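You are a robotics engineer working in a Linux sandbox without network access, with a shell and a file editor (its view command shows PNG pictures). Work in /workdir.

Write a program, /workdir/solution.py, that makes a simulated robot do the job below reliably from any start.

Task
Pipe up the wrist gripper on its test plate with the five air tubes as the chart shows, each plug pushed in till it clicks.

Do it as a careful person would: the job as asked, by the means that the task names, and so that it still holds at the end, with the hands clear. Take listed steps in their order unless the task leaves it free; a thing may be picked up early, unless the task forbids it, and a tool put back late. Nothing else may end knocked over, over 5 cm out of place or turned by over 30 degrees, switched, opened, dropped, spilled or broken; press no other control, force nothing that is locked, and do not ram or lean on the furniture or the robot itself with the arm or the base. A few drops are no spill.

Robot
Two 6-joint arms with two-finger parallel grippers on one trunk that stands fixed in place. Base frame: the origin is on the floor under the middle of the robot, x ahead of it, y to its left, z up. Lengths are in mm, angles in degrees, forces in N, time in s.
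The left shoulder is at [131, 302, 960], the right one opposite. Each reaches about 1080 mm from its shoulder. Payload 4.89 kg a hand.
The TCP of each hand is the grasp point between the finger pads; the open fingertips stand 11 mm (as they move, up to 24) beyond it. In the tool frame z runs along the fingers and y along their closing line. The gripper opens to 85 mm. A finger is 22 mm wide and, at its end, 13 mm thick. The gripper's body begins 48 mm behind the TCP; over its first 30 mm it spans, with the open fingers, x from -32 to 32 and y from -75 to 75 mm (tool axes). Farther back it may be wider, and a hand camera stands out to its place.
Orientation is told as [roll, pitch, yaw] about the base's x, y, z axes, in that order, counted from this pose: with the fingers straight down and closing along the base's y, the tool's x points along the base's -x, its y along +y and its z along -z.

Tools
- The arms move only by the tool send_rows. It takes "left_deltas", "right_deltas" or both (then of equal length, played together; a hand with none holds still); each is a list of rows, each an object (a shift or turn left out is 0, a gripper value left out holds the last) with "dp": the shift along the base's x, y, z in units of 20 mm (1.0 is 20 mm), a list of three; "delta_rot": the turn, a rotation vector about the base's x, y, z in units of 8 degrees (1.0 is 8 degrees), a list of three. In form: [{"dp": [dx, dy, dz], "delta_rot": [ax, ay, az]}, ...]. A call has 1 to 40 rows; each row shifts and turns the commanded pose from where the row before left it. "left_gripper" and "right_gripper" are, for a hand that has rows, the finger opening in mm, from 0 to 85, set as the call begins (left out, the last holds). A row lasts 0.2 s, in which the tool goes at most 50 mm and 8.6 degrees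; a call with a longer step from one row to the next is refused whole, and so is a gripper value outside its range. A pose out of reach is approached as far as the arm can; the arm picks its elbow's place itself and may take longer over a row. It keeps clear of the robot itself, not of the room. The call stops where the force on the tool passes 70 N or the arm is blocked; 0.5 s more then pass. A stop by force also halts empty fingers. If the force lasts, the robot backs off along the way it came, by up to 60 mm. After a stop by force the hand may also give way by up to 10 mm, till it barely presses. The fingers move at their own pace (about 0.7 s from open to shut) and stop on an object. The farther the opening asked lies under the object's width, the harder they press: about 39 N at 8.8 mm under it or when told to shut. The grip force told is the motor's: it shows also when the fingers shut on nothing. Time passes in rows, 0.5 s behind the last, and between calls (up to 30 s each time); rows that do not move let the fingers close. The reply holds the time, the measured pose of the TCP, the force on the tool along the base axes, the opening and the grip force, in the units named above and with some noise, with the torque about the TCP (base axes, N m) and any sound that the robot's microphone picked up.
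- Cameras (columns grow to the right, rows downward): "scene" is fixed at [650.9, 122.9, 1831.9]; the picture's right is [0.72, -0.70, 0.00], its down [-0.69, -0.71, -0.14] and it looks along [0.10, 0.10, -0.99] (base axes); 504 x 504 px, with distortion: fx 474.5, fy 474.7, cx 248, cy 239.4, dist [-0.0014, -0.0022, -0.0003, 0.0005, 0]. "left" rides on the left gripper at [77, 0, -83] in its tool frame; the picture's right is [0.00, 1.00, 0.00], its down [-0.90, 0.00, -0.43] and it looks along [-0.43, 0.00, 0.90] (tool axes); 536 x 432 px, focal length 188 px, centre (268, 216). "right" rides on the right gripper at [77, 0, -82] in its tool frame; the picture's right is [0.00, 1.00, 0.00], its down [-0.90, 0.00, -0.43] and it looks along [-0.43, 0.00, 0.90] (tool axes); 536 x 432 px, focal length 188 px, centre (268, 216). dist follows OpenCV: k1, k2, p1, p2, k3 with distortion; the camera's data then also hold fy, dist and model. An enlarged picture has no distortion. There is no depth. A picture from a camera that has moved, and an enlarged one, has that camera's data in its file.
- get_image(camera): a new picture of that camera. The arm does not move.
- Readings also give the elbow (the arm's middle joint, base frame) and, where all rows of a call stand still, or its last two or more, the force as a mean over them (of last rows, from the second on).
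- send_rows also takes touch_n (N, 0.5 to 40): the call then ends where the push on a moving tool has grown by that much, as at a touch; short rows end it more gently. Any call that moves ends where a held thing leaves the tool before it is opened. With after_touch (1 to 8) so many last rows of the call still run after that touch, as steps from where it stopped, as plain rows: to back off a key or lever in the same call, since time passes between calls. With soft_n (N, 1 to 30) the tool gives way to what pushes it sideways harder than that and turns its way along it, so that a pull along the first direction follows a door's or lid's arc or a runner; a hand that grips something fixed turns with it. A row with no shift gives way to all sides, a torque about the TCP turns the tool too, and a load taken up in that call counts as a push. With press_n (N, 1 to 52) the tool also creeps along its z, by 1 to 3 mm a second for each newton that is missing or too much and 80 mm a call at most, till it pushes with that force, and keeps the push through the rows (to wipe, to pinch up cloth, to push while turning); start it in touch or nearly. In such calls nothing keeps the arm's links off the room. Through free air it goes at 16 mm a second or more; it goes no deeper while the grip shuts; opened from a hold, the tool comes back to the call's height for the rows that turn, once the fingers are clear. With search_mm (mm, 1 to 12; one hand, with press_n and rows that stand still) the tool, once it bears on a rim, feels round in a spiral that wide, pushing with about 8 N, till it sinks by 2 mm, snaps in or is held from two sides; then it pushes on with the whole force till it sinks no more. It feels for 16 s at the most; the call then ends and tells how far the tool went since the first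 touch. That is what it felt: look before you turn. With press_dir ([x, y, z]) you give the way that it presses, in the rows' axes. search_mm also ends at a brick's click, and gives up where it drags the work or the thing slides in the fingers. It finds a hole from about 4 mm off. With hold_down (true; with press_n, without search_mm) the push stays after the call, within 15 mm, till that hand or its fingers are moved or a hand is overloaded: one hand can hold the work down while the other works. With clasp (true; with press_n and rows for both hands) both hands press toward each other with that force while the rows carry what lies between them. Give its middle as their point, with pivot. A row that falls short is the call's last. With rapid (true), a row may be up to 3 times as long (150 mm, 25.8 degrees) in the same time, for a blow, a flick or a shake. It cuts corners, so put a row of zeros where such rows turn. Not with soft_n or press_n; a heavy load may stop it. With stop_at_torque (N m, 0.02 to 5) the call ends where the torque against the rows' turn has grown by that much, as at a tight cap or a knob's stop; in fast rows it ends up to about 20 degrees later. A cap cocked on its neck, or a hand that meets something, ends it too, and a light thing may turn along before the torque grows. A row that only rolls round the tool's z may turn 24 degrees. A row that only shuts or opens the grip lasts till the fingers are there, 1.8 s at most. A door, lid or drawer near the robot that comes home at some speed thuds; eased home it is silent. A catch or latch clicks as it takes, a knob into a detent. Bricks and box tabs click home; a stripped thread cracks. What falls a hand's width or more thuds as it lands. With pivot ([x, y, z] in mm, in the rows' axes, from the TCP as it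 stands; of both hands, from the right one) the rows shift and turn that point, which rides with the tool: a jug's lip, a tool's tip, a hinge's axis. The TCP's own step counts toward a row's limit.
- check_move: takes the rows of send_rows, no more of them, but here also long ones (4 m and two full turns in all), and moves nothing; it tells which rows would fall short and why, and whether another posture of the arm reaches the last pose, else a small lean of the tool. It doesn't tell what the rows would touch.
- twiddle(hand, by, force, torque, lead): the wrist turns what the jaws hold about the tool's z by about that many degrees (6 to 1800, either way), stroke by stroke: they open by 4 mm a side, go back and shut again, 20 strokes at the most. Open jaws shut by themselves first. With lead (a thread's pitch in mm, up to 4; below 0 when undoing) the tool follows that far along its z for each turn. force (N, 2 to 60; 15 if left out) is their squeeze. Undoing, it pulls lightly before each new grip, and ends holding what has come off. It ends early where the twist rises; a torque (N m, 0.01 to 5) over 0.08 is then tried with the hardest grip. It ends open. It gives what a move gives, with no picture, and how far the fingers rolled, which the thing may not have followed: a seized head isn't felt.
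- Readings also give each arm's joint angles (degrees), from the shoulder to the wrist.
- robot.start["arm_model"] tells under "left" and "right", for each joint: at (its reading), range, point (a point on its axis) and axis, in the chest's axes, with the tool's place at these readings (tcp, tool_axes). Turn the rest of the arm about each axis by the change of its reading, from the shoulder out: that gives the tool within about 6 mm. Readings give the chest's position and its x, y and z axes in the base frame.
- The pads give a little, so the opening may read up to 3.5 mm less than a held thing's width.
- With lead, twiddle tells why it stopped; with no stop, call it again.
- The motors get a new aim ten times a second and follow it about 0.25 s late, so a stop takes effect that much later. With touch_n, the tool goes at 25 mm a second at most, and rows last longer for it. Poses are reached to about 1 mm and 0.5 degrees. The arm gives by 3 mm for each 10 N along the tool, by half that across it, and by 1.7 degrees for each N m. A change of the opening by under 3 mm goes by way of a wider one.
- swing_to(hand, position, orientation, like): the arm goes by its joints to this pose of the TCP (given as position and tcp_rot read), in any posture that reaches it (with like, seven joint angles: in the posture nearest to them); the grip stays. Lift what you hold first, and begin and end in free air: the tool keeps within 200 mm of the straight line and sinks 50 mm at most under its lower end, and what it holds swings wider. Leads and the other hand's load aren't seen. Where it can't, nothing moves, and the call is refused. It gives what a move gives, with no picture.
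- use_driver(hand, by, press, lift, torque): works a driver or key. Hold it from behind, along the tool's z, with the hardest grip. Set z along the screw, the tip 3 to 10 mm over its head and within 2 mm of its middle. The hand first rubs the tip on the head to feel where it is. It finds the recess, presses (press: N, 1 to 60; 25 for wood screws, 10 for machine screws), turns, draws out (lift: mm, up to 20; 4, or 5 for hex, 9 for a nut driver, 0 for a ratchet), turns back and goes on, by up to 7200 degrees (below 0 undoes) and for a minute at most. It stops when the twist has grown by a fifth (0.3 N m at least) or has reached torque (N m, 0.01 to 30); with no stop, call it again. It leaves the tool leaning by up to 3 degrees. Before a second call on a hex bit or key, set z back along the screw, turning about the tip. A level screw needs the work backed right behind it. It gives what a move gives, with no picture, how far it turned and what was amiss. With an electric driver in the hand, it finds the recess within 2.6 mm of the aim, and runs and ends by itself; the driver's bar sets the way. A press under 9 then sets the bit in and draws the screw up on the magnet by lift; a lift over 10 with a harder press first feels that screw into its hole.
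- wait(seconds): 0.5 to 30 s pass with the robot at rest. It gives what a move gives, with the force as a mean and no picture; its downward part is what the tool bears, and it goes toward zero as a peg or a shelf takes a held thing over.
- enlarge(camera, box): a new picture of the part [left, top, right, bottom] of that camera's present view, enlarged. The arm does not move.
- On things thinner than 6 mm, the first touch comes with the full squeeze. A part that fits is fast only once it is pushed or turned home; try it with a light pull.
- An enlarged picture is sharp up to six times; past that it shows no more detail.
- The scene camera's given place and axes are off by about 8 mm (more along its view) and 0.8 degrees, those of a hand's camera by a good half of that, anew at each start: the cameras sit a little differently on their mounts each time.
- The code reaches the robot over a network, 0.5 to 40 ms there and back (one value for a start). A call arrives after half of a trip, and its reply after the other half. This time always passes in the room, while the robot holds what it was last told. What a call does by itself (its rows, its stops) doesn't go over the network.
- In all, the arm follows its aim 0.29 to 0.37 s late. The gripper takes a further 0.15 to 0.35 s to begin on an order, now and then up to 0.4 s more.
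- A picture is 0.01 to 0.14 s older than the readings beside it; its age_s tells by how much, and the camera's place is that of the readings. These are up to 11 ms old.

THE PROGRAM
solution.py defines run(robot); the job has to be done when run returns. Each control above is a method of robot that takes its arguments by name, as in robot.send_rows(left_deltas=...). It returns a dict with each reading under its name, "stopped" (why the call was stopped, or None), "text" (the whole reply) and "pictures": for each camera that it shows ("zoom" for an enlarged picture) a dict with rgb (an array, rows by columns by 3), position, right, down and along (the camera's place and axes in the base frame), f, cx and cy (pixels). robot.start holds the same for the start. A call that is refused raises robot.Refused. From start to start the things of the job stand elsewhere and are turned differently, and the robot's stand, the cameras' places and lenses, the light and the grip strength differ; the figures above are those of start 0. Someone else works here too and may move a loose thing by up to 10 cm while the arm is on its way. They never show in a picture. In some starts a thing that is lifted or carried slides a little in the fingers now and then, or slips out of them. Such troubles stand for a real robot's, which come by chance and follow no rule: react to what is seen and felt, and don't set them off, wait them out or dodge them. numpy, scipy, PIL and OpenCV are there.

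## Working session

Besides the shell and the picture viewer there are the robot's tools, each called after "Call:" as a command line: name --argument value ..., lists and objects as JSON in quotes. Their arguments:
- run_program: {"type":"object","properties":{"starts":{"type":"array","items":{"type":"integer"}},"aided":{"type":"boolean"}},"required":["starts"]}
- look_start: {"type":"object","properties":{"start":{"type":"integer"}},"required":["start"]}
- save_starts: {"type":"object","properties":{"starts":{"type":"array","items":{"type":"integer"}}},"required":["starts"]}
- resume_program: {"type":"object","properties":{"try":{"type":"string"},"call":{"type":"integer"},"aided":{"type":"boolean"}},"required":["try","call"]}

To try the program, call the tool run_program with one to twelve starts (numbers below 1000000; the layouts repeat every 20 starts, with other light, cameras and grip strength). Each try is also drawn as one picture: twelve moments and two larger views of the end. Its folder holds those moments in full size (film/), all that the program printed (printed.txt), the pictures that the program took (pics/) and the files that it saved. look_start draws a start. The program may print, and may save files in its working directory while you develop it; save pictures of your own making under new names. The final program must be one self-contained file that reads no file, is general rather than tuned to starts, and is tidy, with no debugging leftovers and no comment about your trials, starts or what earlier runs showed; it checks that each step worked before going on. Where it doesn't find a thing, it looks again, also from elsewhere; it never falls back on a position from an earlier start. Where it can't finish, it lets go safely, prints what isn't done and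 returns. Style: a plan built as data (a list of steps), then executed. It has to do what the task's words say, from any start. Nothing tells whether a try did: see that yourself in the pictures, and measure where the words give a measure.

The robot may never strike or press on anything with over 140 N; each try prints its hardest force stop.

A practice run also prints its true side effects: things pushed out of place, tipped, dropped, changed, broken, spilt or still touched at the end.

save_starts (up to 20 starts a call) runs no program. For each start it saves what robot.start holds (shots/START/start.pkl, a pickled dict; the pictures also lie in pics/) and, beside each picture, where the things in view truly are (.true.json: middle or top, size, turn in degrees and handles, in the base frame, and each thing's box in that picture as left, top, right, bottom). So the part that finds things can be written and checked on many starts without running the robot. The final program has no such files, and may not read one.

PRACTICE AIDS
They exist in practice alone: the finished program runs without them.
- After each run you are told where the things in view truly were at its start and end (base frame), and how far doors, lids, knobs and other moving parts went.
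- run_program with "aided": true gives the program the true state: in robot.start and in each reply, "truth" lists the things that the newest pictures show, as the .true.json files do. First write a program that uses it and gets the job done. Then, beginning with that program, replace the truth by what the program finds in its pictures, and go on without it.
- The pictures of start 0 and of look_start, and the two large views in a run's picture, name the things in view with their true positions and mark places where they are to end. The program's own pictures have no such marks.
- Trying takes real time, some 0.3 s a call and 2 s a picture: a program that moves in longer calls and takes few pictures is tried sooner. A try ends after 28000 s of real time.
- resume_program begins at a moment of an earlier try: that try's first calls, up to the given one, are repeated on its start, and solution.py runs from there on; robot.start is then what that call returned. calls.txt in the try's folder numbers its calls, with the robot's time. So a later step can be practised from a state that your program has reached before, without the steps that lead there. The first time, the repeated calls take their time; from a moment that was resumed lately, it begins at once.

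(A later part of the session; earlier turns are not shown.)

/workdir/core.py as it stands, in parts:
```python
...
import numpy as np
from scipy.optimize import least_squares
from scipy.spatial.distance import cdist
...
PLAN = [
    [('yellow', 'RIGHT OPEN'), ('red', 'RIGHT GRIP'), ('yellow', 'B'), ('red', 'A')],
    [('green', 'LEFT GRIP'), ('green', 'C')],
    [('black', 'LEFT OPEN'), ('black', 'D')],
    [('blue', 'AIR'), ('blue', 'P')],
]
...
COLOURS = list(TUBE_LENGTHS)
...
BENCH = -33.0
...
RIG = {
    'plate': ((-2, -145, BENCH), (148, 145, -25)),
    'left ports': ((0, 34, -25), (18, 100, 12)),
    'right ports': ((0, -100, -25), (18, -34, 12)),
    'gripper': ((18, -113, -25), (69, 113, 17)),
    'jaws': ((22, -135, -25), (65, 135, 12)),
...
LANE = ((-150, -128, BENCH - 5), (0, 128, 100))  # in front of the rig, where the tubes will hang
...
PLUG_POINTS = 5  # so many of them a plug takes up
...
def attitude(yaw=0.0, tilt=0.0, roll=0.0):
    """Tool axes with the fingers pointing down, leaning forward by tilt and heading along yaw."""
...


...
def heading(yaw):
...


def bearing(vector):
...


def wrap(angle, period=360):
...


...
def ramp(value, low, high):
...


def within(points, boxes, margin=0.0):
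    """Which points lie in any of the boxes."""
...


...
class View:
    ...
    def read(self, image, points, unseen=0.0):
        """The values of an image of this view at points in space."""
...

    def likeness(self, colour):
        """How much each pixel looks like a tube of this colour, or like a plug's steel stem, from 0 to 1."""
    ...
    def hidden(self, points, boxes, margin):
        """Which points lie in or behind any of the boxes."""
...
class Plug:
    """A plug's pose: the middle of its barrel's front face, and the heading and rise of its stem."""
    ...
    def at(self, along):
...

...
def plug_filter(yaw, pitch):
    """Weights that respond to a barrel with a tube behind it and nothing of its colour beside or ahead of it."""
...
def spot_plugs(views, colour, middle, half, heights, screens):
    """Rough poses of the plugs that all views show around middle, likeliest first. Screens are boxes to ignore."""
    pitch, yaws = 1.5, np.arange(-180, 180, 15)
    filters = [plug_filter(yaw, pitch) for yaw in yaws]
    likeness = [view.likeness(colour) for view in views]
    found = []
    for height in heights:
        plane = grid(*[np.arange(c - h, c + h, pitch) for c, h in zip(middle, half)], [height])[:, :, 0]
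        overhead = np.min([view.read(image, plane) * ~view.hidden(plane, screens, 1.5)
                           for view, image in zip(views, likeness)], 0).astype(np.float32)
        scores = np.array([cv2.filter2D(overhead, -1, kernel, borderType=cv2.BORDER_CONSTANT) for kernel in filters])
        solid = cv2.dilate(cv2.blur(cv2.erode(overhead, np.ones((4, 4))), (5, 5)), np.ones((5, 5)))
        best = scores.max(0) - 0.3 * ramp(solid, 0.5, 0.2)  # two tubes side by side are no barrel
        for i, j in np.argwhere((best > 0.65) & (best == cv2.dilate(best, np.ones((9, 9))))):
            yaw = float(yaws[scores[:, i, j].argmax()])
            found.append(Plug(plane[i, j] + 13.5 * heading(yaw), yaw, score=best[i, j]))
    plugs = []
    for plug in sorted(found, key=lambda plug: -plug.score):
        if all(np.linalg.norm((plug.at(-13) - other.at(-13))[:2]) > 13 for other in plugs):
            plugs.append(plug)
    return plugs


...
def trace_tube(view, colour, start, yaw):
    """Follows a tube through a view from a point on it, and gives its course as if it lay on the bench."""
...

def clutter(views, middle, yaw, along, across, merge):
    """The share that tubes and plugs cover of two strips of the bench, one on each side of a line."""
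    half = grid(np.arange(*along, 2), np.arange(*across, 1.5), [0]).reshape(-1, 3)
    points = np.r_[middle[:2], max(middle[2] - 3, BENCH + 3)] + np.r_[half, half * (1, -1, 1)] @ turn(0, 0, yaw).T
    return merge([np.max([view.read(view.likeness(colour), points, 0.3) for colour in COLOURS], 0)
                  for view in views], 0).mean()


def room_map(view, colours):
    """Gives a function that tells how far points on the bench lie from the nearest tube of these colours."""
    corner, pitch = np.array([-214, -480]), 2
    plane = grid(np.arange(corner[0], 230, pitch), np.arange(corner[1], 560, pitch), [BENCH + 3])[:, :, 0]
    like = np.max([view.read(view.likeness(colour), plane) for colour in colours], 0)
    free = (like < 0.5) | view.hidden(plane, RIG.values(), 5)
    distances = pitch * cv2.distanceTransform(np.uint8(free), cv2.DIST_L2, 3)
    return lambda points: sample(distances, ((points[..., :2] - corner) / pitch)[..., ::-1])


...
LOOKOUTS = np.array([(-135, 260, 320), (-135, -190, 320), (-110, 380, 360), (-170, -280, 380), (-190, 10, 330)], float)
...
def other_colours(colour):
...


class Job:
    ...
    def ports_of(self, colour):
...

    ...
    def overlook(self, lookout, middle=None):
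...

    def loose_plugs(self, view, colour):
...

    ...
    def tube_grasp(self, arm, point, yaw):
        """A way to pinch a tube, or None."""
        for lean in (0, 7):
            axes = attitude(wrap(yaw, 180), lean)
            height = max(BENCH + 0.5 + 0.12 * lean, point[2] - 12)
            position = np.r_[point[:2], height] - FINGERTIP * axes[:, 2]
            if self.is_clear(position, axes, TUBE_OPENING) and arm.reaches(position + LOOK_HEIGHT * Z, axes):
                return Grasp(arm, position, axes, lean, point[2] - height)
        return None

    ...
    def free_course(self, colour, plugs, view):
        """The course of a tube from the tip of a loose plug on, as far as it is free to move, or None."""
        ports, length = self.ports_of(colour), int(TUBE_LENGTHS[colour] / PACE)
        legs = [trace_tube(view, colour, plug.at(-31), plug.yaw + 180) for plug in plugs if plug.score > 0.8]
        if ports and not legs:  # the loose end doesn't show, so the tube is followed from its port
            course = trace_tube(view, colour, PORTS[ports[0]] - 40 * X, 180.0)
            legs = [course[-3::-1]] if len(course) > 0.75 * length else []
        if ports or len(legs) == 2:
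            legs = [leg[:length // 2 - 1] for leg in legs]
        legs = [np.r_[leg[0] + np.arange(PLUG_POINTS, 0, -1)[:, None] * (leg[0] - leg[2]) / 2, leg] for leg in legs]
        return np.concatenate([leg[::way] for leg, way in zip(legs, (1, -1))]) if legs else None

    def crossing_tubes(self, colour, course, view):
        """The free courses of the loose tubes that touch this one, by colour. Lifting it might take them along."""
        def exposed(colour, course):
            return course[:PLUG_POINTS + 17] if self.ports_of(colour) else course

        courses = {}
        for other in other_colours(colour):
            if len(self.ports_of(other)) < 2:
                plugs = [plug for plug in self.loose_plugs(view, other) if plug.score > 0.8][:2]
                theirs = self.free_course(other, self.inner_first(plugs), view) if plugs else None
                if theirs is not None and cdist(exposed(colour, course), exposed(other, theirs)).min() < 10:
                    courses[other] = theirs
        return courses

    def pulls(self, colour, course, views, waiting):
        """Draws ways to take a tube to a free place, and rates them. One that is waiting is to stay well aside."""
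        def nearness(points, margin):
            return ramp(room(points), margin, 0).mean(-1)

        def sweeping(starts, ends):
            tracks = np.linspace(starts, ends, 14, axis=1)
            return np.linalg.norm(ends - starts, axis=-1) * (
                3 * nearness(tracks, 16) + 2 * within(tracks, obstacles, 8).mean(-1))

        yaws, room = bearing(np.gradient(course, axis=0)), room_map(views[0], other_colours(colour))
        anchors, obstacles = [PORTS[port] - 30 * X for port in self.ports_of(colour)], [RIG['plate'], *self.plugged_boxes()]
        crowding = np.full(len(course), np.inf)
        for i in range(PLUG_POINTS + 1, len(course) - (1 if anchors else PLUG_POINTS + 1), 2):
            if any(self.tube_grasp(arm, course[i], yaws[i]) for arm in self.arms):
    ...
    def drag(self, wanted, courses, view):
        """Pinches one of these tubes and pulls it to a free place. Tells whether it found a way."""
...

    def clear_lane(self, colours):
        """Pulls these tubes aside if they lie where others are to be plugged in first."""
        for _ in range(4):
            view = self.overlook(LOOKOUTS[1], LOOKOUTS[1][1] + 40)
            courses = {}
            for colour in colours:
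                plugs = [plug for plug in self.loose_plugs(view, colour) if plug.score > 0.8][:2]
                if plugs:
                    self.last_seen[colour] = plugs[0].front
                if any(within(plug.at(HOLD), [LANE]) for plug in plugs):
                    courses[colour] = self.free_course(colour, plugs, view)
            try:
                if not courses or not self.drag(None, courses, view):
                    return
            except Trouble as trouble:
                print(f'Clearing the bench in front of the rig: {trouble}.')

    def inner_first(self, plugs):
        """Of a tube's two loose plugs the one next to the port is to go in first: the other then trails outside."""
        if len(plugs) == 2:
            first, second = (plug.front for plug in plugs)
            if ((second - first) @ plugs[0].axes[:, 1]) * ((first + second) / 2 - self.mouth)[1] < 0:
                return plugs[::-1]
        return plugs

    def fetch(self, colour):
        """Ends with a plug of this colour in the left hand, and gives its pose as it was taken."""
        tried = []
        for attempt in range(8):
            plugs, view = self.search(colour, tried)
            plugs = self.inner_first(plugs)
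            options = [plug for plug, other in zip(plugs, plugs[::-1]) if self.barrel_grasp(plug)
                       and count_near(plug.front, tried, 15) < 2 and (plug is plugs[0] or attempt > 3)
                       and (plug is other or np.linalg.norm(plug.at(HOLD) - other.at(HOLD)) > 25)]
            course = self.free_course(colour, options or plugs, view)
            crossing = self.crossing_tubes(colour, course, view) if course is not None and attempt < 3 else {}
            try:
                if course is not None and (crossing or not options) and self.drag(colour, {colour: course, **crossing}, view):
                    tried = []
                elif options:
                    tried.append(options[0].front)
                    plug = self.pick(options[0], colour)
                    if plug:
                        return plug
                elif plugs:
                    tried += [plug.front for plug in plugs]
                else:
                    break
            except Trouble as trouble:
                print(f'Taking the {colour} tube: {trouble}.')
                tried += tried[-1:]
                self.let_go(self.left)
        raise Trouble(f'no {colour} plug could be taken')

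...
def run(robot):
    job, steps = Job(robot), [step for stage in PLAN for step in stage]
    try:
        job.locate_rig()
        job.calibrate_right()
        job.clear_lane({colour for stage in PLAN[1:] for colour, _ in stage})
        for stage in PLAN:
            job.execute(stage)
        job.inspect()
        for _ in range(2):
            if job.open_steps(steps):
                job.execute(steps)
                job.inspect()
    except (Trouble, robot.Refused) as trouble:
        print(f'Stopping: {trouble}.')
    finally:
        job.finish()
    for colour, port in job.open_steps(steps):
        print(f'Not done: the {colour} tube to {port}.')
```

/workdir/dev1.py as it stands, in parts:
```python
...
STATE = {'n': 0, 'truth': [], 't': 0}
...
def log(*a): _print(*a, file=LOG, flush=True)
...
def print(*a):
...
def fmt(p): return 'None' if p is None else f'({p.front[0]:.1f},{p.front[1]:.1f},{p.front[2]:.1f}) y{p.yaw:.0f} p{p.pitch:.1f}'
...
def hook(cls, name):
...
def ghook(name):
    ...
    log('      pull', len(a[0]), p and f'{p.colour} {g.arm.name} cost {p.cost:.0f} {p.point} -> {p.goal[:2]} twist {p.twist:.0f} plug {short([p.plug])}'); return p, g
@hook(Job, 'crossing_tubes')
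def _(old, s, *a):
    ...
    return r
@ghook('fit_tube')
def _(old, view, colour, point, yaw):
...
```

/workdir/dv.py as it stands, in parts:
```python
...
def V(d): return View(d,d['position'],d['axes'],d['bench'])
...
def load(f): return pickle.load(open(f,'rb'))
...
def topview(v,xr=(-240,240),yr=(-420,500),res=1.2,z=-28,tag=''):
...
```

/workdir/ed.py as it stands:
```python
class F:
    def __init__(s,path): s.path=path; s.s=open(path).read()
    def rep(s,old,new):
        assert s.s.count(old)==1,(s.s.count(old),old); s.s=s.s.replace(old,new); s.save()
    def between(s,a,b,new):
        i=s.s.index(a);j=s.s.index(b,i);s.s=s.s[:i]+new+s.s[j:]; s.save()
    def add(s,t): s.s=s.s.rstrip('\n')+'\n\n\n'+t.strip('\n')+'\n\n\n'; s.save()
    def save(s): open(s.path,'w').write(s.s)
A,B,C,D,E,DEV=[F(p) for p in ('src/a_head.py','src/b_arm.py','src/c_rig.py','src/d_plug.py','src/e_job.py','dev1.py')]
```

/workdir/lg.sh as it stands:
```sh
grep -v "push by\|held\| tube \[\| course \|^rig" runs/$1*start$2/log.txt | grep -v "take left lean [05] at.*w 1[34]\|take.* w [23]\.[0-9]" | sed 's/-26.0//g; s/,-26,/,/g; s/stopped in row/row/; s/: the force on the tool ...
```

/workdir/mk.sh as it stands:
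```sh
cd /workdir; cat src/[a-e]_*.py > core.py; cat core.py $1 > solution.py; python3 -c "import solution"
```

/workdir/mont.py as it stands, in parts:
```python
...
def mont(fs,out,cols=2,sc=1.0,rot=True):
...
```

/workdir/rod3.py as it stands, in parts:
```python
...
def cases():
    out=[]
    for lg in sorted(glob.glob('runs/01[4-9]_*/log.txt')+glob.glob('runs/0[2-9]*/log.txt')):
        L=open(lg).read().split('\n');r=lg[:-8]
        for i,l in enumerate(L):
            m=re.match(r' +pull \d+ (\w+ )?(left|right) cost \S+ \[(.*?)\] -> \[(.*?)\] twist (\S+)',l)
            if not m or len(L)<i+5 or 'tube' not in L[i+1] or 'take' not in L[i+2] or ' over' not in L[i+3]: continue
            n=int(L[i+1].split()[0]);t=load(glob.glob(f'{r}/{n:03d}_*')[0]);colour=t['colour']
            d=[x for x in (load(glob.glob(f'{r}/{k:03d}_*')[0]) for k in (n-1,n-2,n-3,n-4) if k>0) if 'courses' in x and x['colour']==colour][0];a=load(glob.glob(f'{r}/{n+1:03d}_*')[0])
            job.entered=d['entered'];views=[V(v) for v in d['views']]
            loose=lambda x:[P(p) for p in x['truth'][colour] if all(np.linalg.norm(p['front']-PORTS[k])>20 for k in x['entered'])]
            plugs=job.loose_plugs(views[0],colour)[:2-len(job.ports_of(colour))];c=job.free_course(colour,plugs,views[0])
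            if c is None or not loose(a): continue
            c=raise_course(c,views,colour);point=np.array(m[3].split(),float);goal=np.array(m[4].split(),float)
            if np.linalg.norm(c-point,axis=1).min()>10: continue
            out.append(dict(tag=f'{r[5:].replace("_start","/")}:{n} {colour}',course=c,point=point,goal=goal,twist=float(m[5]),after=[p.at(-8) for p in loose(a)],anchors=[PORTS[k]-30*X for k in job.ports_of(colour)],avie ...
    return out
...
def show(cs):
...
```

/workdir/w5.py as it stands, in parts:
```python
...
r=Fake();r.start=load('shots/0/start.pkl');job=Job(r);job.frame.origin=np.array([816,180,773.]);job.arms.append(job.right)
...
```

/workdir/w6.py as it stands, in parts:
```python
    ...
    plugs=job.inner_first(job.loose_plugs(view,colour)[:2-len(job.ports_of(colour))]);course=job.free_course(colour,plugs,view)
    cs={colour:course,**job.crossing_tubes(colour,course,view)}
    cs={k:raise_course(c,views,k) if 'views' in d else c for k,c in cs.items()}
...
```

View /workdir/v/a.png

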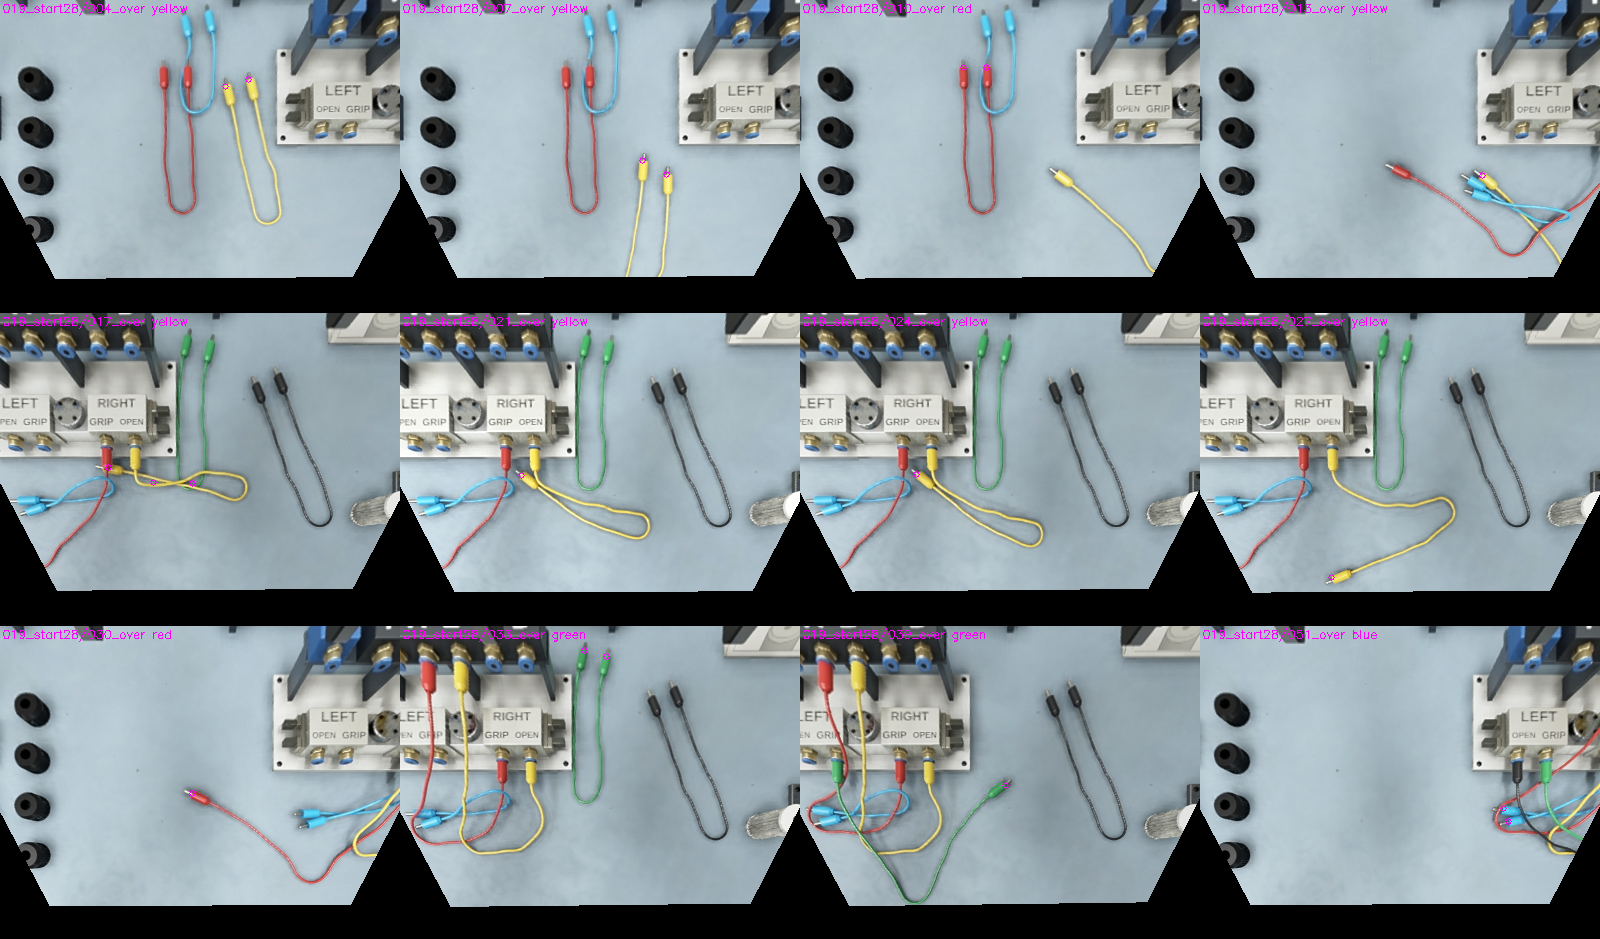

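```bash
cd /workdir && python3 - <<'EOF'
from w5 import *
d=load('runs/019_start28/010_over.pkl');v=V(d['view']);job.entered=d['entered']
for p in job.loose_plugs(v,'blue'): print(fmt(p),p.score,len(trace_tube(v,'blue',p.at(-31),p.yaw+180)))
for p in spot_plugs([v],'blue',(0,260),(240,330),[-26],[]): print(fmt(p),p.score,len(trace_tube(v,'blue',p.at(-31),p.yaw+180)))
cv2.imwrite('v/a.png',np.hstack([v.rgb[::-1,::-1,::-1].astype(np.uint8),cv2.cvtColor((255*v.likeness('blue')[::-1,::-1]).astype(np.uint8),cv2.COLOR_GRAY2BGR)]))
EOF
for s in 41 26 31; do echo == $s; sh lg.sh 019 $s 150 | grep -v "close.*crowd 0.00" | sed 's/| true.*//' ; done
```

```text
(209.5,255.3,-26.0) y15 p0.0 1.128959 27
(203.5,292.8,-26.0) y15 p0.0 1.0979161 5
(209.5,254.5,-26.0) y15 p0.0 1.130021 27
(202.0,292.0,-26.0) y15 p0.0 1.0914332 5
== 41
 1 over (-53,-221,y-30,s1.11) (-32,-192,y-30,s1.10) 
 2 over 
 3 over (3,-282,y-30,s1.15) (28,-254,y-30,s0.99) 
yellow RIGHT OPEN t 52.9 call 33
 4 over (82,172,y0,s1.11) (82,199,y0,s1.10) 
 crossing ['red']
 pull 1514 red left cost 73 [-84.6 245.6 -31. ] -> [-180.1 392.8] twist -10 plug (-7,253,y-36)
 8 over (82,172,y0,s1.13) (82,200,y0,s1.13) 
 pull 846 yellow left cost 27 [-105.3 208. -31. ] -> [-184.8 308. ] twist -3 plug (-3,186,y-25)
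 11 over (-11,247,y-30,s1.05) (-14,191,y-30,s1.03) 
red RIGHT GRIP t 171.7 call 93
 14 over (-6,365,y-15,s1.05) (7,282,y-15,s1.04) 
yellow B t 217.1 call 120
 17 over (-50,165,y45,s0.73) 
 18 over 
red A t 264.4 call 148
 21 over (-71,199,y45,s0.98) 
green LEFT GRIP t 307.6 call 174
 24 over (-54,-220,y-30,s1.11) (-30,-193,y-30,s1.10) 
 crossing ['black']
 pull 1406 black left cost 264 [-102. -216.8 -31. ] -> [-121.7 -318.6] twist 37 plug (35,-251,y-10)
 28 over (-52,-233,y0,s1.18) (-27,-187,y-15,s1.10) 
green C t 385.2 call 219
 31 over (-58,-255,y-60,s1.15) 
 crossing ['black']
 pull 1540 black left cost 54 [-140.7 -223.9 -31. ] -> [-161.1 -320.3] twist -10 plug (19,-261,y18)
 35 over (-82,-304,y-75,s1.18) 
 crossing ['black']
 pull 1300 green left cost 62 [ -95. -252. -31.] -> [ 46.5 -170. ] twist -22 plug (86,-235,y-48)
!! REACH left [np.float64(46.51332060913384), np.float64(-169.9730595479654), 230.0] [ 47.5 -168.8 150.4]
 39 over (88,-184,y-45,s1.07) 
 pull 772 green left cost 76 [-105.9 -123.6 -29. ] -> [-108.2 -164.3] twist -3 plug (-49,-159,y19)
 42 over (37,-201,y-45,s1.07) 
black LEFT OPEN t 530.2 call 301
 45 over (21,-324,y0,s1.08) (-5,-232,y30,s0.78) 
black D t 577.7 call 330
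 48 over (-49,-218,y-60,s0.89) 
 49 over 
blue AIR t 625.6 call 359
 52 over (192,213,y-15,s1.03) (196,257,y0,s1.01) 
blue P t 667.3 call 385
 55 over (14,218,y60,s1.09) 
 56 close (14.2,216.9,) y58 p0.0 
 58 gaps {'LEFT OPEN': -0.3, 'LEFT GRIP': 0.2, 'RIGHT GRIP': -0.4, 'RIGHT OPEN': 0.1}
 59 gaps {'AIR': -1.3, 'P': -1.4, 'A': -0.5, 'B': 0.2, 'C': -0.1, 'D': None}
== 26
 1 over (-48,-81,y-15,s1.07) (-60,-117,y-15,s1.05) 
 2 over 
 3 over (213,-254,y15,s1.02) 
 pull 887 green left cost 185 [-100.1 -63.5 -29. ] -> [ -29.7 -263.8] twist 47 plug (29,-238,y15)
 6 over (27,-258,y0,s1.06) (-20,-138,y45,s1.03) 
 7 over 
 8 over (211,-255,y15,s1.01) 
yellow RIGHT OPEN t 94.1 call 52
 9 over (39,174,y0,s1.15) (36,212,y0,s1.14) 
 pull 875 yellow left cost 28 [-136.7 203.9 -31. ] -> [-176.9 336.8] twist -21 plug (-30,185,y-32)
 12 over (-32,258,y-30,s1.16) (-47,201,y-30,s1.12) 
red RIGHT GRIP t 177.4 call 99
 15 over (169,243,y-30,s1.02) (154,208,y-30,s1.01) 
 crossing ['blue']
 pull 721 red left cost 21 [ 5. 273.4 -31. ] -> [-181. 236.7] twist 5 plug (-6,221,y0)
 19 over (-3,272,y0,s1.16) (-23,199,y-15,s1.04) 
yellow B t 258.6 call 147
 22 over (-61,172,y60,s1.05) 
 23 close (-58.3,170.7,) y54 p0.0 
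red A t 305.7 call 175
 25 over (-37,214,y45,s1.04) 
green LEFT GRIP t 351.7 call 206
 28 over (26,-258,y0,s1.08) (-22,-139,y45,s1.00) 
green C t 397.8 call 236
 31 over (-82,-123,y-60,s1.16) 
black LEFT OPEN t 442.0 call 265
 34 over (211,-255,y15,s1.07) 
 pull 162 black right cost 38 [ 26.9 -317.4 -31. ] -> [-172.3 -300.4] twist 24 plug (31,-250,y6)
 37 over (-0,-224,y15,s1.11) (50,-320,y0,s1.06) 
black D t 529.7 call 313
 40 over (-43,-190,y-60,s0.91) 
!! The black tube to D: the plug has turned too far in the fingers.
black D t 571.1 call 340
 43 over (-53,-213,y-60,s0.88) 
 44 over 
blue AIR t 618.5 call 369
 47 over (172,348,y0,s1.13) (168,310,y0,s1.12) 
blue P t 663.7 call 396
 50 over (26,217,y60,s1.04) 
 53 gaps {'LEFT OPEN': 0.1, 'LEFT GRIP': -0.4, 'RIGHT GRIP': 0.1, 'RIGHT OPEN': 0.3}
 54 gaps {'AIR': -1.3, 'P': -1.5, 'A': -0.3, 'B': 0.1, 'C': -0.4, 'D': None}
== 31
 1 over (120,-204,y0,s1.12) (126,-242,y0,s1.11) 
 2 over (-14,-190,y30,s1.11) (-35,-158,y30,s1.10) 
 3 over 
yellow RIGHT OPEN t 51.3 call 33
 4 over (132,174,y-30,s1.13) (151,217,y-15,s1.08) 
 crossing ['red']
 pull 1180 yellow left cost 110 [ -3.2 231.6 -31. ] -> [-88. 177.2] twist 36 plug (67,199,y5)
 8 over (111,234,y0,s1.21) (74,189,y0,s1.14) 
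 crossing ['red']
 pull 1693 yellow left cost 105 [-42.8 183.5 -31. ] -> [-171.8 55. ] twist 20 plug (-48,112,y30)
 12 over (36,153,y0,s1.17) (-54,34,y-30,s1.16) 
 crossing ['red']
 pull 1779 red left cost 103 [-119.9 290.4 -31. ] -> [-177. 351.4] twist -42 plug (-52,213,y-9)
 16 over (-67,70,y-45,s1.17) (-13,168,y-45,s1.06) 
red RIGHT GRIP t 207.4 call 122
 19 over (-32,192,y45,s1.12) (-9,259,y15,s1.11) 
 crossing ['yellow']
 pull 1663 red left cost 27 [-147.3 145.1 -29. ] -> [-166. 246.1] twist -6 plug (-32,221,y7)
 23 over (-21,253,y0,s1.16) (-45,195,y30,s1.05) 
 crossing ['yellow']
 pull 1700 red left cost 178 [-153.4 168.2 -31. ] -> [-163.8 290.8] twist -1 plug (-43,290,y20)
 27 over (-57,254,y-30,s1.17) (-89,194,y-60,s1.07) 
 crossing ['yellow']
 pull 1646 yellow left cost 173 [-156.1 58.6 -27. ] -> [-66.7 -8.8] twist -18 plug (2,404,y75)
 31 over (-54,252,y-30,s1.17) (-89,200,y-45,s1.04) 
yellow B t 354.0 call 207
 34 over (-24,160,y15,s1.13) 
 crossing ['red']
 pull 1637 red left cost 33 [-77.7 182.4 -31. ] -> [-76.8 327.7] twist -39 plug (-8,389,y36)
 38 over (-21,161,y15,s1.14) 
red A t 436.7 call 255
 41 over (-50,293,y30,s1.13) 
green LEFT GRIP t 483.0 call 284
 44 over (-17,-191,y30,s1.13) (-35,-158,y30,s1.11) 
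 crossing ['black']
 pull 1063 green left cost 56 [-140.3 -210.5 -31. ] -> [-172.9 -187.7] twist 25 plug (-70,-116,y36)
 48 over (-14,-189,y30,s1.14) (-80,-110,y45,s1.04) 
 49 close (-79.0,-110.7,) y40 p0.0 
green C t 561.9 call 334
 51 over (-11,-227,y-45,s1.10) 
 crossing ['black']
 pull 1103 black right cost 99 [ 12.2 -178.8 -29. ] -> [ -3.9 -329.4] twist 22 plug (114,-281,y24)
 55 over (-13,-225,y-45,s1.12) 
black LEFT OPEN t 651.9 call 385
 58 over (99,-272,y30,s0.98) (117,-275,y30,s0.94) 
 pull 503 black right cost 18 [ -39.6 -324. -31. ] -> [-141.9 -266.2] twist -0 plug (15,-255,y2)
 61 over (4,-240,y15,s1.16) (55,-300,y15,s1.08) 
black D t 739.3 call 435
 64 over (-25,-203,y-60,s1.04) 
blue AIR t 782.0 call 463
 67 over (160,355,y15,s1.18) (168,317,y15,s1.18) 
blue P t 829.0 call 494
 70 over (9,232,y75,s1.13) 
 73 gaps {'LEFT OPEN': -0.2, 'LEFT GRIP': -0.4, 'RIGHT GRIP': -0.5, 'RIGHT OPEN': -0.3}
 74 gaps {'AIR': -0.6, 'P': -1.0, 'A': -0.2, 'B': 0.2, 'C': -0.2, 'D': -0.4}
```

View /workdir/v/a.png

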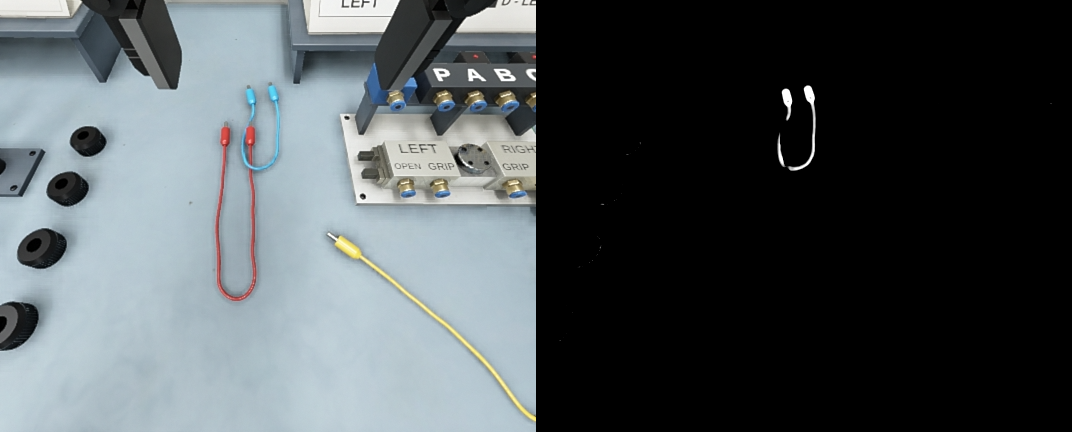

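```bash
cd /workdir && cat > e3.py <<'EOF'
from ed import *
E.rep("""        if ports or len(legs) == 2:
            legs = [leg[:length // 2 - 1] for leg in legs]
""","""        if ports or len(legs) == 2:  # each leg ends at the bend, unless it has to make up for the other one
            legs = [leg[:max(length // 2 - 1, 0 if ports else length - 5 - len(other))] for leg, other in zip(legs, legs[::-1])]
""")
D.rep("""        scores = np.array([cv2.filter2D(overhead, -1, kernel, borderType=cv2.BORDER_CONSTANT) for kernel in filters])
        solid = cv2.dilate(cv2.blur(cv2.erode(overhead, np.ones((4, 4))), (5, 5)), np.ones((5, 5)))
        best = scores.max(0) - 0.3 * ramp(solid, 0.5, 0.2)  # two tubes side by side are no barrel
        for i, j in np.argwhere((best > 0.65) & (best == cv2.dilate(best, np.ones((9, 9))))):
            yaw = float(yaws[scores[:, i, j].argmax()])
            found.append(Plug(plane[i, j] + 13.5 * heading(yaw), yaw, score=best[i, j]))
""","""        solid = cv2.dilate(cv2.blur(cv2.erode(overhead, np.ones((4, 4))), (5, 5)), np.ones((5, 5)))
        places = (solid > 0.2) & (cv2.blur(overhead, (15, 15)) < 0.8)  # thicker than a tube, yet no broad patch
        windows = sliding_window_view(np.pad(overhead, len(filters) // 2), filters.shape[:2])
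        scores = np.zeros((*overhead.shape, len(yaws)), np.float32)
        scores[places] = np.tensordot(windows[places], filters)
        best = scores.max(-1) - 0.3 * ramp(solid, 0.5, 0.2)
        for i, j in np.argwhere((best > 0.65) & (best == cv2.dilate(best, np.ones((9, 9))))):
            yaw = float(yaws[scores[i, j].argmax()])
            found.append(Plug(plane[i, j] + 13.5 * heading(yaw), yaw, score=best[i, j]))
""")
D.rep("filters = [plug_filter(yaw, pitch) for yaw in yaws]","filters = np.stack([plug_filter(yaw, pitch) for yaw in yaws], -1)")
A.rep("from scipy.optimize","from numpy.lib.stride_tricks import sliding_window_view\nfrom scipy.optimize")
EOF
python3 e3.py; sh mk.sh dev1.py; rm -f log.txt; cat > cr.py <<'EOF'
from w5 import *
import re,time
ims=[];out=[]
for lg in sorted(glob.glob('runs/01[89]_*/log.txt')+glob.glob('runs/0[2-9]*/log.txt')):
    L=open(lg).read().split('\n');r=lg[:-8]
    for i,l in enumerate(L):
        if 'crossing' not in l and not (r.endswith('019_start28') and ' 10 over' in L[i-1]): continue
        n=int(L[i-1].split()[0]);d=load(f'{r}/{n:03d}_over.pkl');v=V(d['view']);job.entered=d['entered'];colour=d['colour'];t=time.time()
        plugs=job.loose_plugs(v,colour)[:2-len(job.ports_of(colour))];c=job.free_course(colour,plugs,v)
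        if c is None: continue
        for other,o in job.crossing_tubes(colour,c,v).items():
            out.append(dict(tag=f'{r[5:].replace("_start","/")}:{n}',view=d['view'],colour=colour,other=other,c=c,o=o,entered=d['entered']))
        print(r,n,round(time.time()-t,2),end='; ')
pickle.dump(out,open('cross.pkl','wb'))
EOF
python3 cr.py; cat > cr2.py <<'EOF'
from dv import *
ims=[]
for k in load('cross.pkl'):
    v=V(k['view']);c,o=k['c'],k['o'];dd=cdist(c,o);m=c[dd.min(1)<10].mean(0)
    im=topview(v,xr=(m[0]-110,m[0]+110),yr=(m[1]-90,m[1]+90),res=0.8,tag=k['tag']+' '+k['colour'])
    ims.append(im[:275,:225])
mont(ims,'v/a.png',7,1,rot=False)
EOF
python3 cr2.py
```

```text
runs/018_start20 14 2.19; runs/018_start20 18 2.14; runs/018_start20 22 1.88; runs/018_start21 1 2.83; runs/018_start23 1 3.1; runs/018_start23 15 2.56; runs/019_start26 15 3.15; runs/019_start28 10 3.14; runs/019_start28 13 2.94; runs/019_start28 17 3.33; runs/019_start31 4 3.54; runs/019_start31 8 3.11; runs/019_start31 12 2.57; runs/019_start31 19 2.4; runs/019_start31 23 2.57; runs/019_start31 27 2.58; runs/019_start31 34 2.64; runs/019_start31 44 1.6; runs/019_start31 51 1.9; runs/019_start41 4 3.03; runs/019_start41 24 1.95; runs/019_start41 31 1.84; runs/019_start41 35 1.72; 
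```

View /workdir/v/a.png

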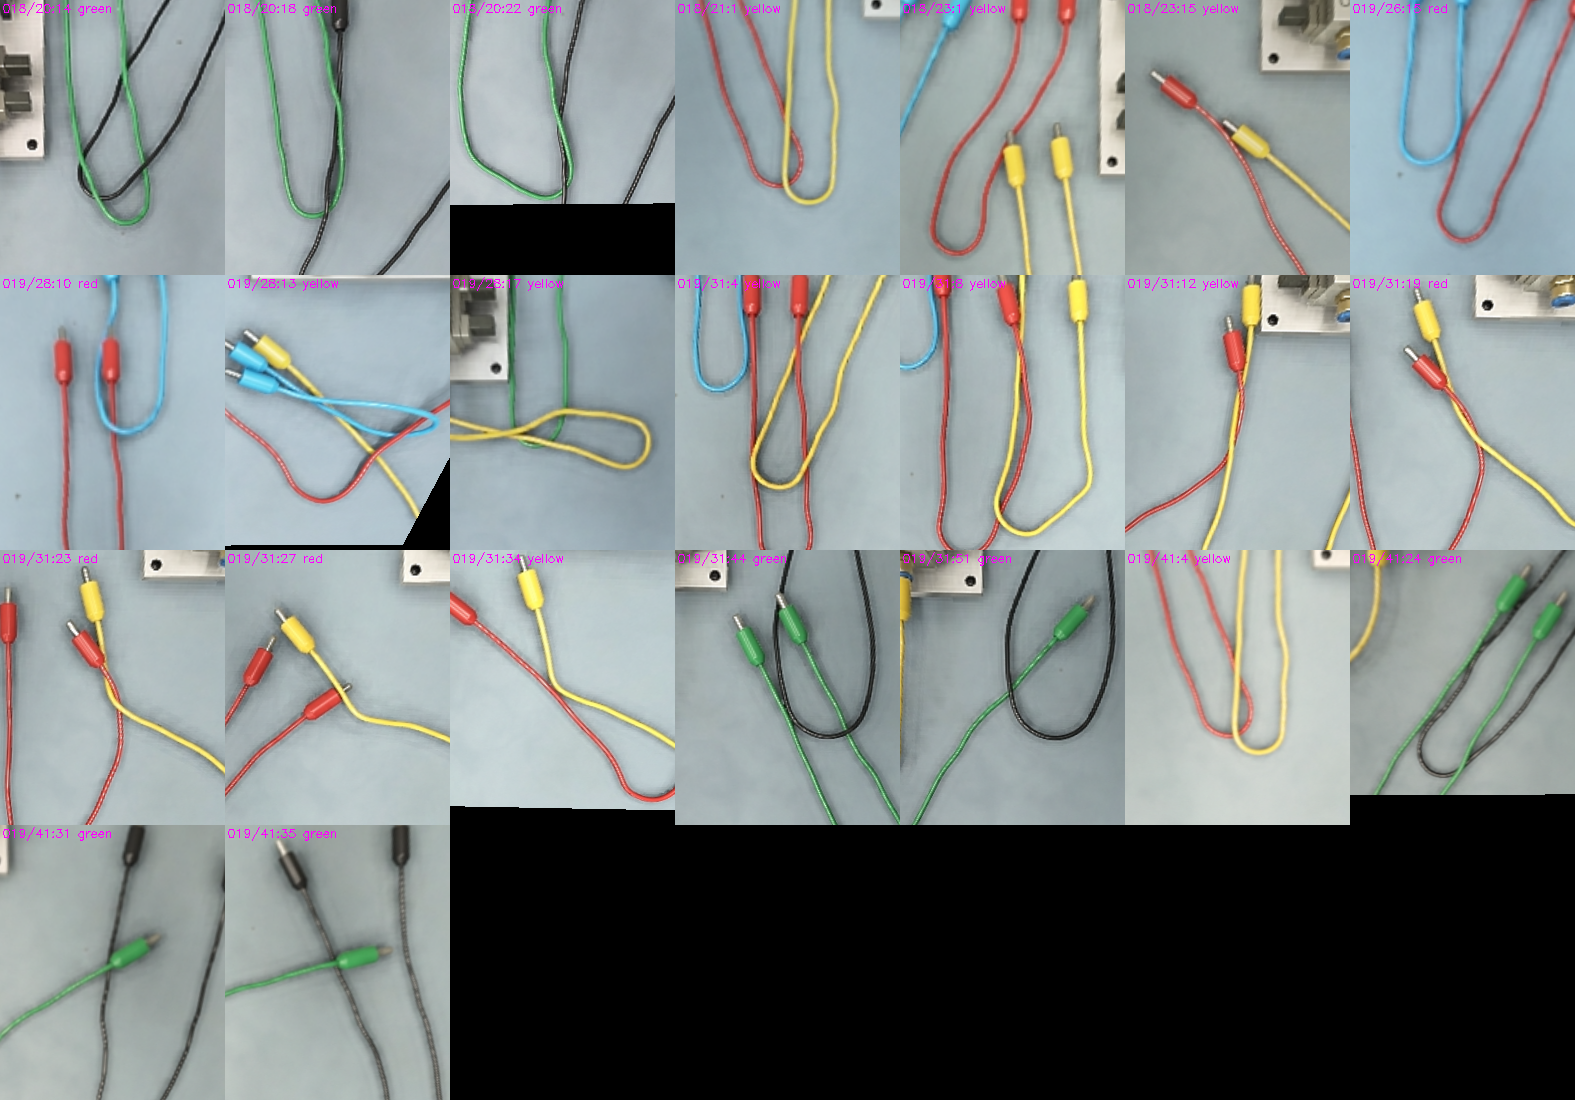

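```bash
cd /workdir && cat > cr3.py <<'EOF'
from dv import *
def covered(view,course,theirs):
    tones=np.sqrt(view.rgb)
    own,other=(np.median(view.read(tones,c),0) for c in (course,theirs))
    steps=np.arange(1,len(course)-1,0.125)
    line=np.array([np.interp(steps,np.arange(len(course)),a) for a in course.T]).T
    across=heading(bearing(np.gradient(line,axis=0))+90)
    pts=line[:,None]+across[:,None]*np.arange(-3,3.1,0.75)[:,None]
    d=np.linalg.norm(view.read(tones,pts)-own,axis=-1).min(1)/np.linalg.norm(other-own)
    near=cdist(line,theirs).min(1)<9
    near[:8*3]=False
    like=view.read(view.likeness(COL),pts).max(1)
    return (d[near].max(),like[near].min()) if near.any() else (0,1)
lab='U U U T N N N U U T U U U U U U N U U T ? T T'.split()
for k,l in zip(load('cross.pkl'),lab):
    COL=k['colour'];v=V(k['view']);print(k['tag'],k['colour'],k['other'],l,'%.2f %.2f'%covered(v,k['c'],k['o']))
EOF
python3 cr3.py; python3 - <<'EOF'
from w5 import *
import cProfile,pstats
d=load('runs/019_start28/010_over.pkl');v=V(d['view']);job.entered=d['entered']
cProfile.run("[job.loose_plugs(v,c) for c in COLOURS]",'/tmp/p');pstats.Stats('/tmp/p').sort_stats('tottime').print_stats(7)
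EOF
```

```text
018/20:14 green black U 0.37 0.42
018/20:18 green black U 0.38 0.02
018/20:22 green black U 0.45 0.02
018/21:1 yellow red T 0.19 0.65
018/23:1 yellow red N 0.00 1.00
018/23:15 yellow red N 0.00 1.00
019/26:15 red blue N 0.15 0.94
019/28:10 red blue U 0.79 0.00
019/28:13 yellow blue U 0.98 0.00
019/28:17 yellow green T 0.09 1.00
019/31:4 yellow red U 0.75 0.00
019/31:8 yellow red U 0.68 0.00
019/31:12 yellow red U 0.57 0.00
019/31:19 red yellow U 0.57 0.00
019/31:23 red yellow U 0.54 0.00
019/31:27 red yellow U 1.05 0.00
019/31:34 yellow red N 0.25 0.69
019/31:44 green black U 0.39 0.80
019/31:51 green black U 0.29 0.01
019/41:4 yellow red T 0.15 0.42
019/41:24 green black ? 0.30 0.47
019/41:31 green black T 0.49 0.94
019/41:35 green black T 0.95 1.00
Mon Dec 21 14:06:13 2026    /tmp/p

         38670 function calls in 2.813 seconds

   Ordered by: internal time
   List reduced from 160 to 7 due to restriction <7>

   ncalls  tottime  percall  cumtime  percall filename:lineno(function)
     1875    1.726    0.001    1.726    0.001 {method 'reduce' of 'numpy.ufunc' objects}
      228    0.319    0.001    0.319    0.001 /workdir/core.py:190(<genexpr>)
        5    0.245    0.049    2.157    0.431 /workdir/core.py:185(hidden)
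      371    0.095    0.000    0.095    0.000 /workdir/core.py:150(project)
       10    0.053    0.005    0.096    0.010 /workdir/core.py:167(likeness)
        5    0.036    0.007    0.231    0.046 /workdir/core.py:586(trace_tube)
      120    0.029    0.000    0.085    0.001 /workdir/core.py:477(plug_filter)
```

```bash
cd /workdir && cat > e4.py <<'EOF'
from ed import *
D.between("        overhead = np.min([view.read(image, plane) * ~view","        solid =","""        overhead = np.min([view.read(view.likeness(colour), plane) for view in views], 0).astype(np.float32)
        for view in views:
            overhead[overhead > 0] *= ~view.hidden(plane[overhead > 0], screens, 1.5)
""")
D.rep("    likeness = [view.likeness(colour) for view in views]\n","")
D.between("    like = np.max([view.read(view.likeness(colour), plane) for colour in colours], 0)","    distances =","""    taken = np.zeros(plane.shape[:2], bool)
    for colour in colours:
        taken |= view.read(view.likeness(colour), plane) > 0.5
    taken[taken] = ~view.hidden(plane[taken], RIG.values(), 5)
""")
D.rep("distances = pitch * cv2.distanceTransform(np.uint8(free), cv2.DIST_L2, 3)","distances = pitch * np.minimum(cv2.distanceTransform(np.uint8(~taken), cv2.DIST_L2, 3), 500)")
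D.rep("def clutter(",'''def interruptions(view, colour, course):
    """The points along a course at which the tube's colour doesn't show."""
    line = np.linspace(course[:-1], course[1:], 8, endpoint=False, axis=1).reshape(-1, 3)
    across = heading(bearing(np.gradient(line, axis=0)) + 90)[:, None] * np.arange(-3, 3.1, 0.75)[:, None]
    return line[view.read(view.likeness(colour), line[:, None] + across, 1.0).max(1) < 0.85]


def clutter(''')
E.between("    def crossing_tubes(","    def pulls(",'''    def covering_tubes(self, colour, course, view):
        """The colours of the loose tubes that lie on top of this one. Lifting it would take them along."""
        exposed = course[3:PLUG_POINTS + 17] if self.ports_of(colour) else course[3:-3]
        gaps = interruptions(view, colour, exposed)
        if len(exposed) < PLUG_POINTS + 14:  # it was lost from sight early
            gaps = np.r_[gaps, course[-1:]]
        return [other for other in other_colours(colour)
                if len(self.ports_of(other)) < 2 and (room_map(view, [other])(gaps) < 7).any()]

    def courses_of(self, colours, view):
        """The free courses of those of these tubes that show clearly, by colour."""
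        courses = {}
        for colour in colours:
            plugs = [plug for plug in self.loose_plugs(view, colour) if plug.score > 0.8][:2 - len(self.ports_of(colour))]
            if plugs and plugs[0].score > 0.9:
                self.last_seen[colour] = plugs[0].front
                courses[colour] = self.free_course(colour, plugs, view)
        return courses

''')
E.between("    def clear_lane(","    def inner_first",'''    def clear_lane(self, wanted, view):
        """Pulls a tube aside that would be buried under those that go in before it. Tells whether it did."""
        courses = self.courses_of([other for other in other_colours(wanted) if not self.ports_of(other)], view)
        courses = {colour: course for colour, course in courses.items()
                   if len(course) > 20 and within(course[[2, -2]], [LANE]).any()}
        return bool(courses) and self.drag(wanted, courses, view)

    def make_room(self, wanted):
        for _ in range(3):
            try:
                if not self.clear_lane(wanted, self.overlook(LOOKOUTS[1], LOOKOUTS[1][1] + 40)):
                    return
            except Trouble as trouble:
                print(f'Clearing the bench in front of the rig: {trouble}.')

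''')
E.between("            crossing = self.crossing_tubes(","                    tried = []\n                elif","""            covering = self.covering_tubes(colour, course, view) if course is not None and attempt < 4 else []
            try:
                if attempt < 3 and self.clear_lane(colour, view) or (
                        course is not None and (covering or not options)
                        and self.drag(colour, {colour: course, **self.courses_of(covering, view)}, view)):
""")
E.rep("for attempt in range(8):\n            plugs, view","for attempt in range(9):\n            plugs, view")
E.rep("job.clear_lane({colour for stage in PLAN[1:] for colour, _ in stage})","job.make_room(steps[0][0])")
E.rep("""        for lean in (0, 7):
            axes = attitude(wrap(yaw, 180), lean)
            height = max(BENCH + 0.5 + 0.12 * lean, point[2] - 12)
""","""        for lean, depth in ((0, 26), (0, 10), (7, 10)):
            axes = attitude(wrap(yaw, 180), lean)
            height = max(BENCH + 0.5 + 0.12 * lean, point[2] - depth)
""")
E.rep("""            return np.linalg.norm(ends - starts, axis=-1) * (
                3 * nearness(tracks, 16) + 2 * within(tracks, obstacles, 8).mean(-1))

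        yaws, room = bearing(np.gradient(course, axis=0)), room_map(views[0], other_colours(colour))
""","""            return np.linalg.norm(ends - starts, axis=-1) * (
                3 * nearness(tracks, 16) + 8 * ramp(hanging(tracks), 20, 0).mean(-1)
                + 2 * within(tracks, obstacles, 8).mean(-1))

        yaws, room = bearing(np.gradient(course, axis=0)), room_map(views[0], other_colours(colour))
        hanging = room_map(views[0], [other for other in other_colours(colour) if self.ports_of(other)])
""")
DEV.between("@hook(Job, 'crossing_tubes')","@ghook('fit_tube')","""@hook(Job, 'covering_tubes')
def _(old, s, *a):
    r = old(s, *a)
    if r: log('      covering', list(r))
    return r
@hook(Job, 'courses_of')
def _(old, s, *a):
    STATE['quiet'] = True; r = old(s, *a); STATE['quiet'] = False
    return r
@hook(Job, 'drag')
def _(old, s, wanted, courses, view):
    if wanted not in courses: log('      LANE', list(courses))
    return old(s, wanted, courses, view)
""")
EOF
python3 e4.py; sh mk.sh dev1.py; rm -f log.txt; sed -i 's/cs={colour:course,\*\*job.crossing_tubes(colour,course,view)}/cs={colour:course,**job.courses_of(job.covering_tubes(colour,course,view),view)}/' w6.py
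cat > cr4.py <<'EOF'
from w5 import *
import time
t=time.time()
for f in sorted(glob.glob('runs/01[89]_*/*_over.pkl')):
    d=load(f);v=V(d['view']);job.entered=d['entered'];colour=d['colour']
    if int(f[-12:-9])<4 and '019' in f: continue
    plugs=job.loose_plugs(v,colour)[:2-len(job.ports_of(colour))];c=job.free_course(colour,plugs,v)
    if len(plugs)!=len([p for p in d['ests']][:2-len(job.ports_of(colour))]): print(f[5:-9],'DIFF',len(plugs),len(d['ests']))
    cov=job.covering_tubes(colour,c,v) if c is not None else None
    lane=[k for k,c in job.courses_of([o for o in other_colours(colour) if not job.ports_of(o)],v).items() if len(c)>20 and within(c[[2,-2]],[LANE]).any()]
    if cov or lane: print(f[5:-9].replace('_start','/'),colour,cov,'LANE' if lane else '',lane or '',end=' | ')
print(time.time()-t)
EOF
python3 cr4.py; grep -A12 "black D t 529" runs/019_start26/log.txt | cut -c1-170
```

```text
018/20/014 green ['black']   | 018/20/018 green ['black']   | 018/20/022 green ['black']   | 018/21/001 yellow ['red']   | 018_start21/010 DIFF 1 2
018/21/028 yellow ['red']   | 018/21/031 yellow ['red', 'black']   | 018/21/039 yellow ['red']   | 018/21/040 yellow ['red', 'black']   | 018/21/043 yellow ['red', 'black']   | 018/23/015 yellow ['red', 'black']   | 018/23/019 yellow ['red']   | 019/28/010 red ['blue', 'black']   | 019/28/013 yellow ['blue', 'red', 'black']   | 019/28/017 yellow ['black'] LANE ['blue'] | 019/28/021 yellow [] LANE ['blue'] | 019/28/024 yellow ['black'] LANE ['blue'] | 019/28/027 yellow [] LANE ['blue'] | 019/28/030 red [] LANE ['blue'] | 019/28/033 green [] LANE ['blue'] | 019/28/039 green [] LANE ['blue'] | 019/28/042 black [] LANE ['blue'] | 019/28/045 black [] LANE ['blue'] | 019/28/048 black [] LANE ['blue'] | 019/31/004 yellow ['red']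   | 019/31/008 yellow ['red']   | 019/31/012 yellow ['red']   | 019/31/016 yellow ['red']   | 019/31/019 red ['yellow']   | 019/31/023 red ['yellow']   | 019/31/034 yellow ['red']   | 019/31/038 yellow ['red']   | 019/31/044 green ['black']   | 019/31/048 green ['black']   | 019/31/051 green ['black']   | 019/41/004 yellow ['red']   | 019/41/014 red ['black']   | 019/41/024 green ['black']   | 019/41/028 green ['black']   | 84.0151617527008
black D t 529.7 call 313
   40 over (-43,-190,-26,y-60,s0.91) | true (-42,-187,-26,y-53)
   41 close (-42.1,-186.7,-26.9) y-52 p-5.2 | true (-41.7,-186.6,-26.0) y-53 p0.0 crowd 0.000
      take left lean 0 at [ -50.5 -175.8   -7.7] err [-0.4  0.5 -0.1] w 13.8 slack 4.5
   42 held (16.1,0.0,-17.7) y0 p-0.1 | est (17.3,-0.3,-17.0) y-0 p5.7 0.68 | true (16.7,-0.6,-16.3) y0 p5.7 w 13.8
!! The black tube to D: the plug has turned too far in the fingers.
black D t 571.1 call 340
   43 over (-53,-213,-26,y-60,s0.88) | true (-53,-210,-26,y-54)
   44 over  | true (-53,-210,-26,y-54)
   45 close (-52.8,-209.6,-26.0) y-54 p0.0 | true (-52.9,-209.6,-26.0) y-54 p0.0 crowd 0.000
      take left lean 0 at [ -62.  -197.1   -8.5] err [-0.1 -0.7 -0.2] w 14.1 slack 4.8
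   46 held (14.9,0.0,-17.3) y0 p-0.2 | est (15.1,-0.2,-17.2) y-0 p-1.0 0.85 | true (15.0,-0.2,-17.7) y0 p-0.3 w 14.1
      push by 7.0 to [  58.2 -103.8   84.4] F [-2.  -0.9 -1.2] clicks 7
```

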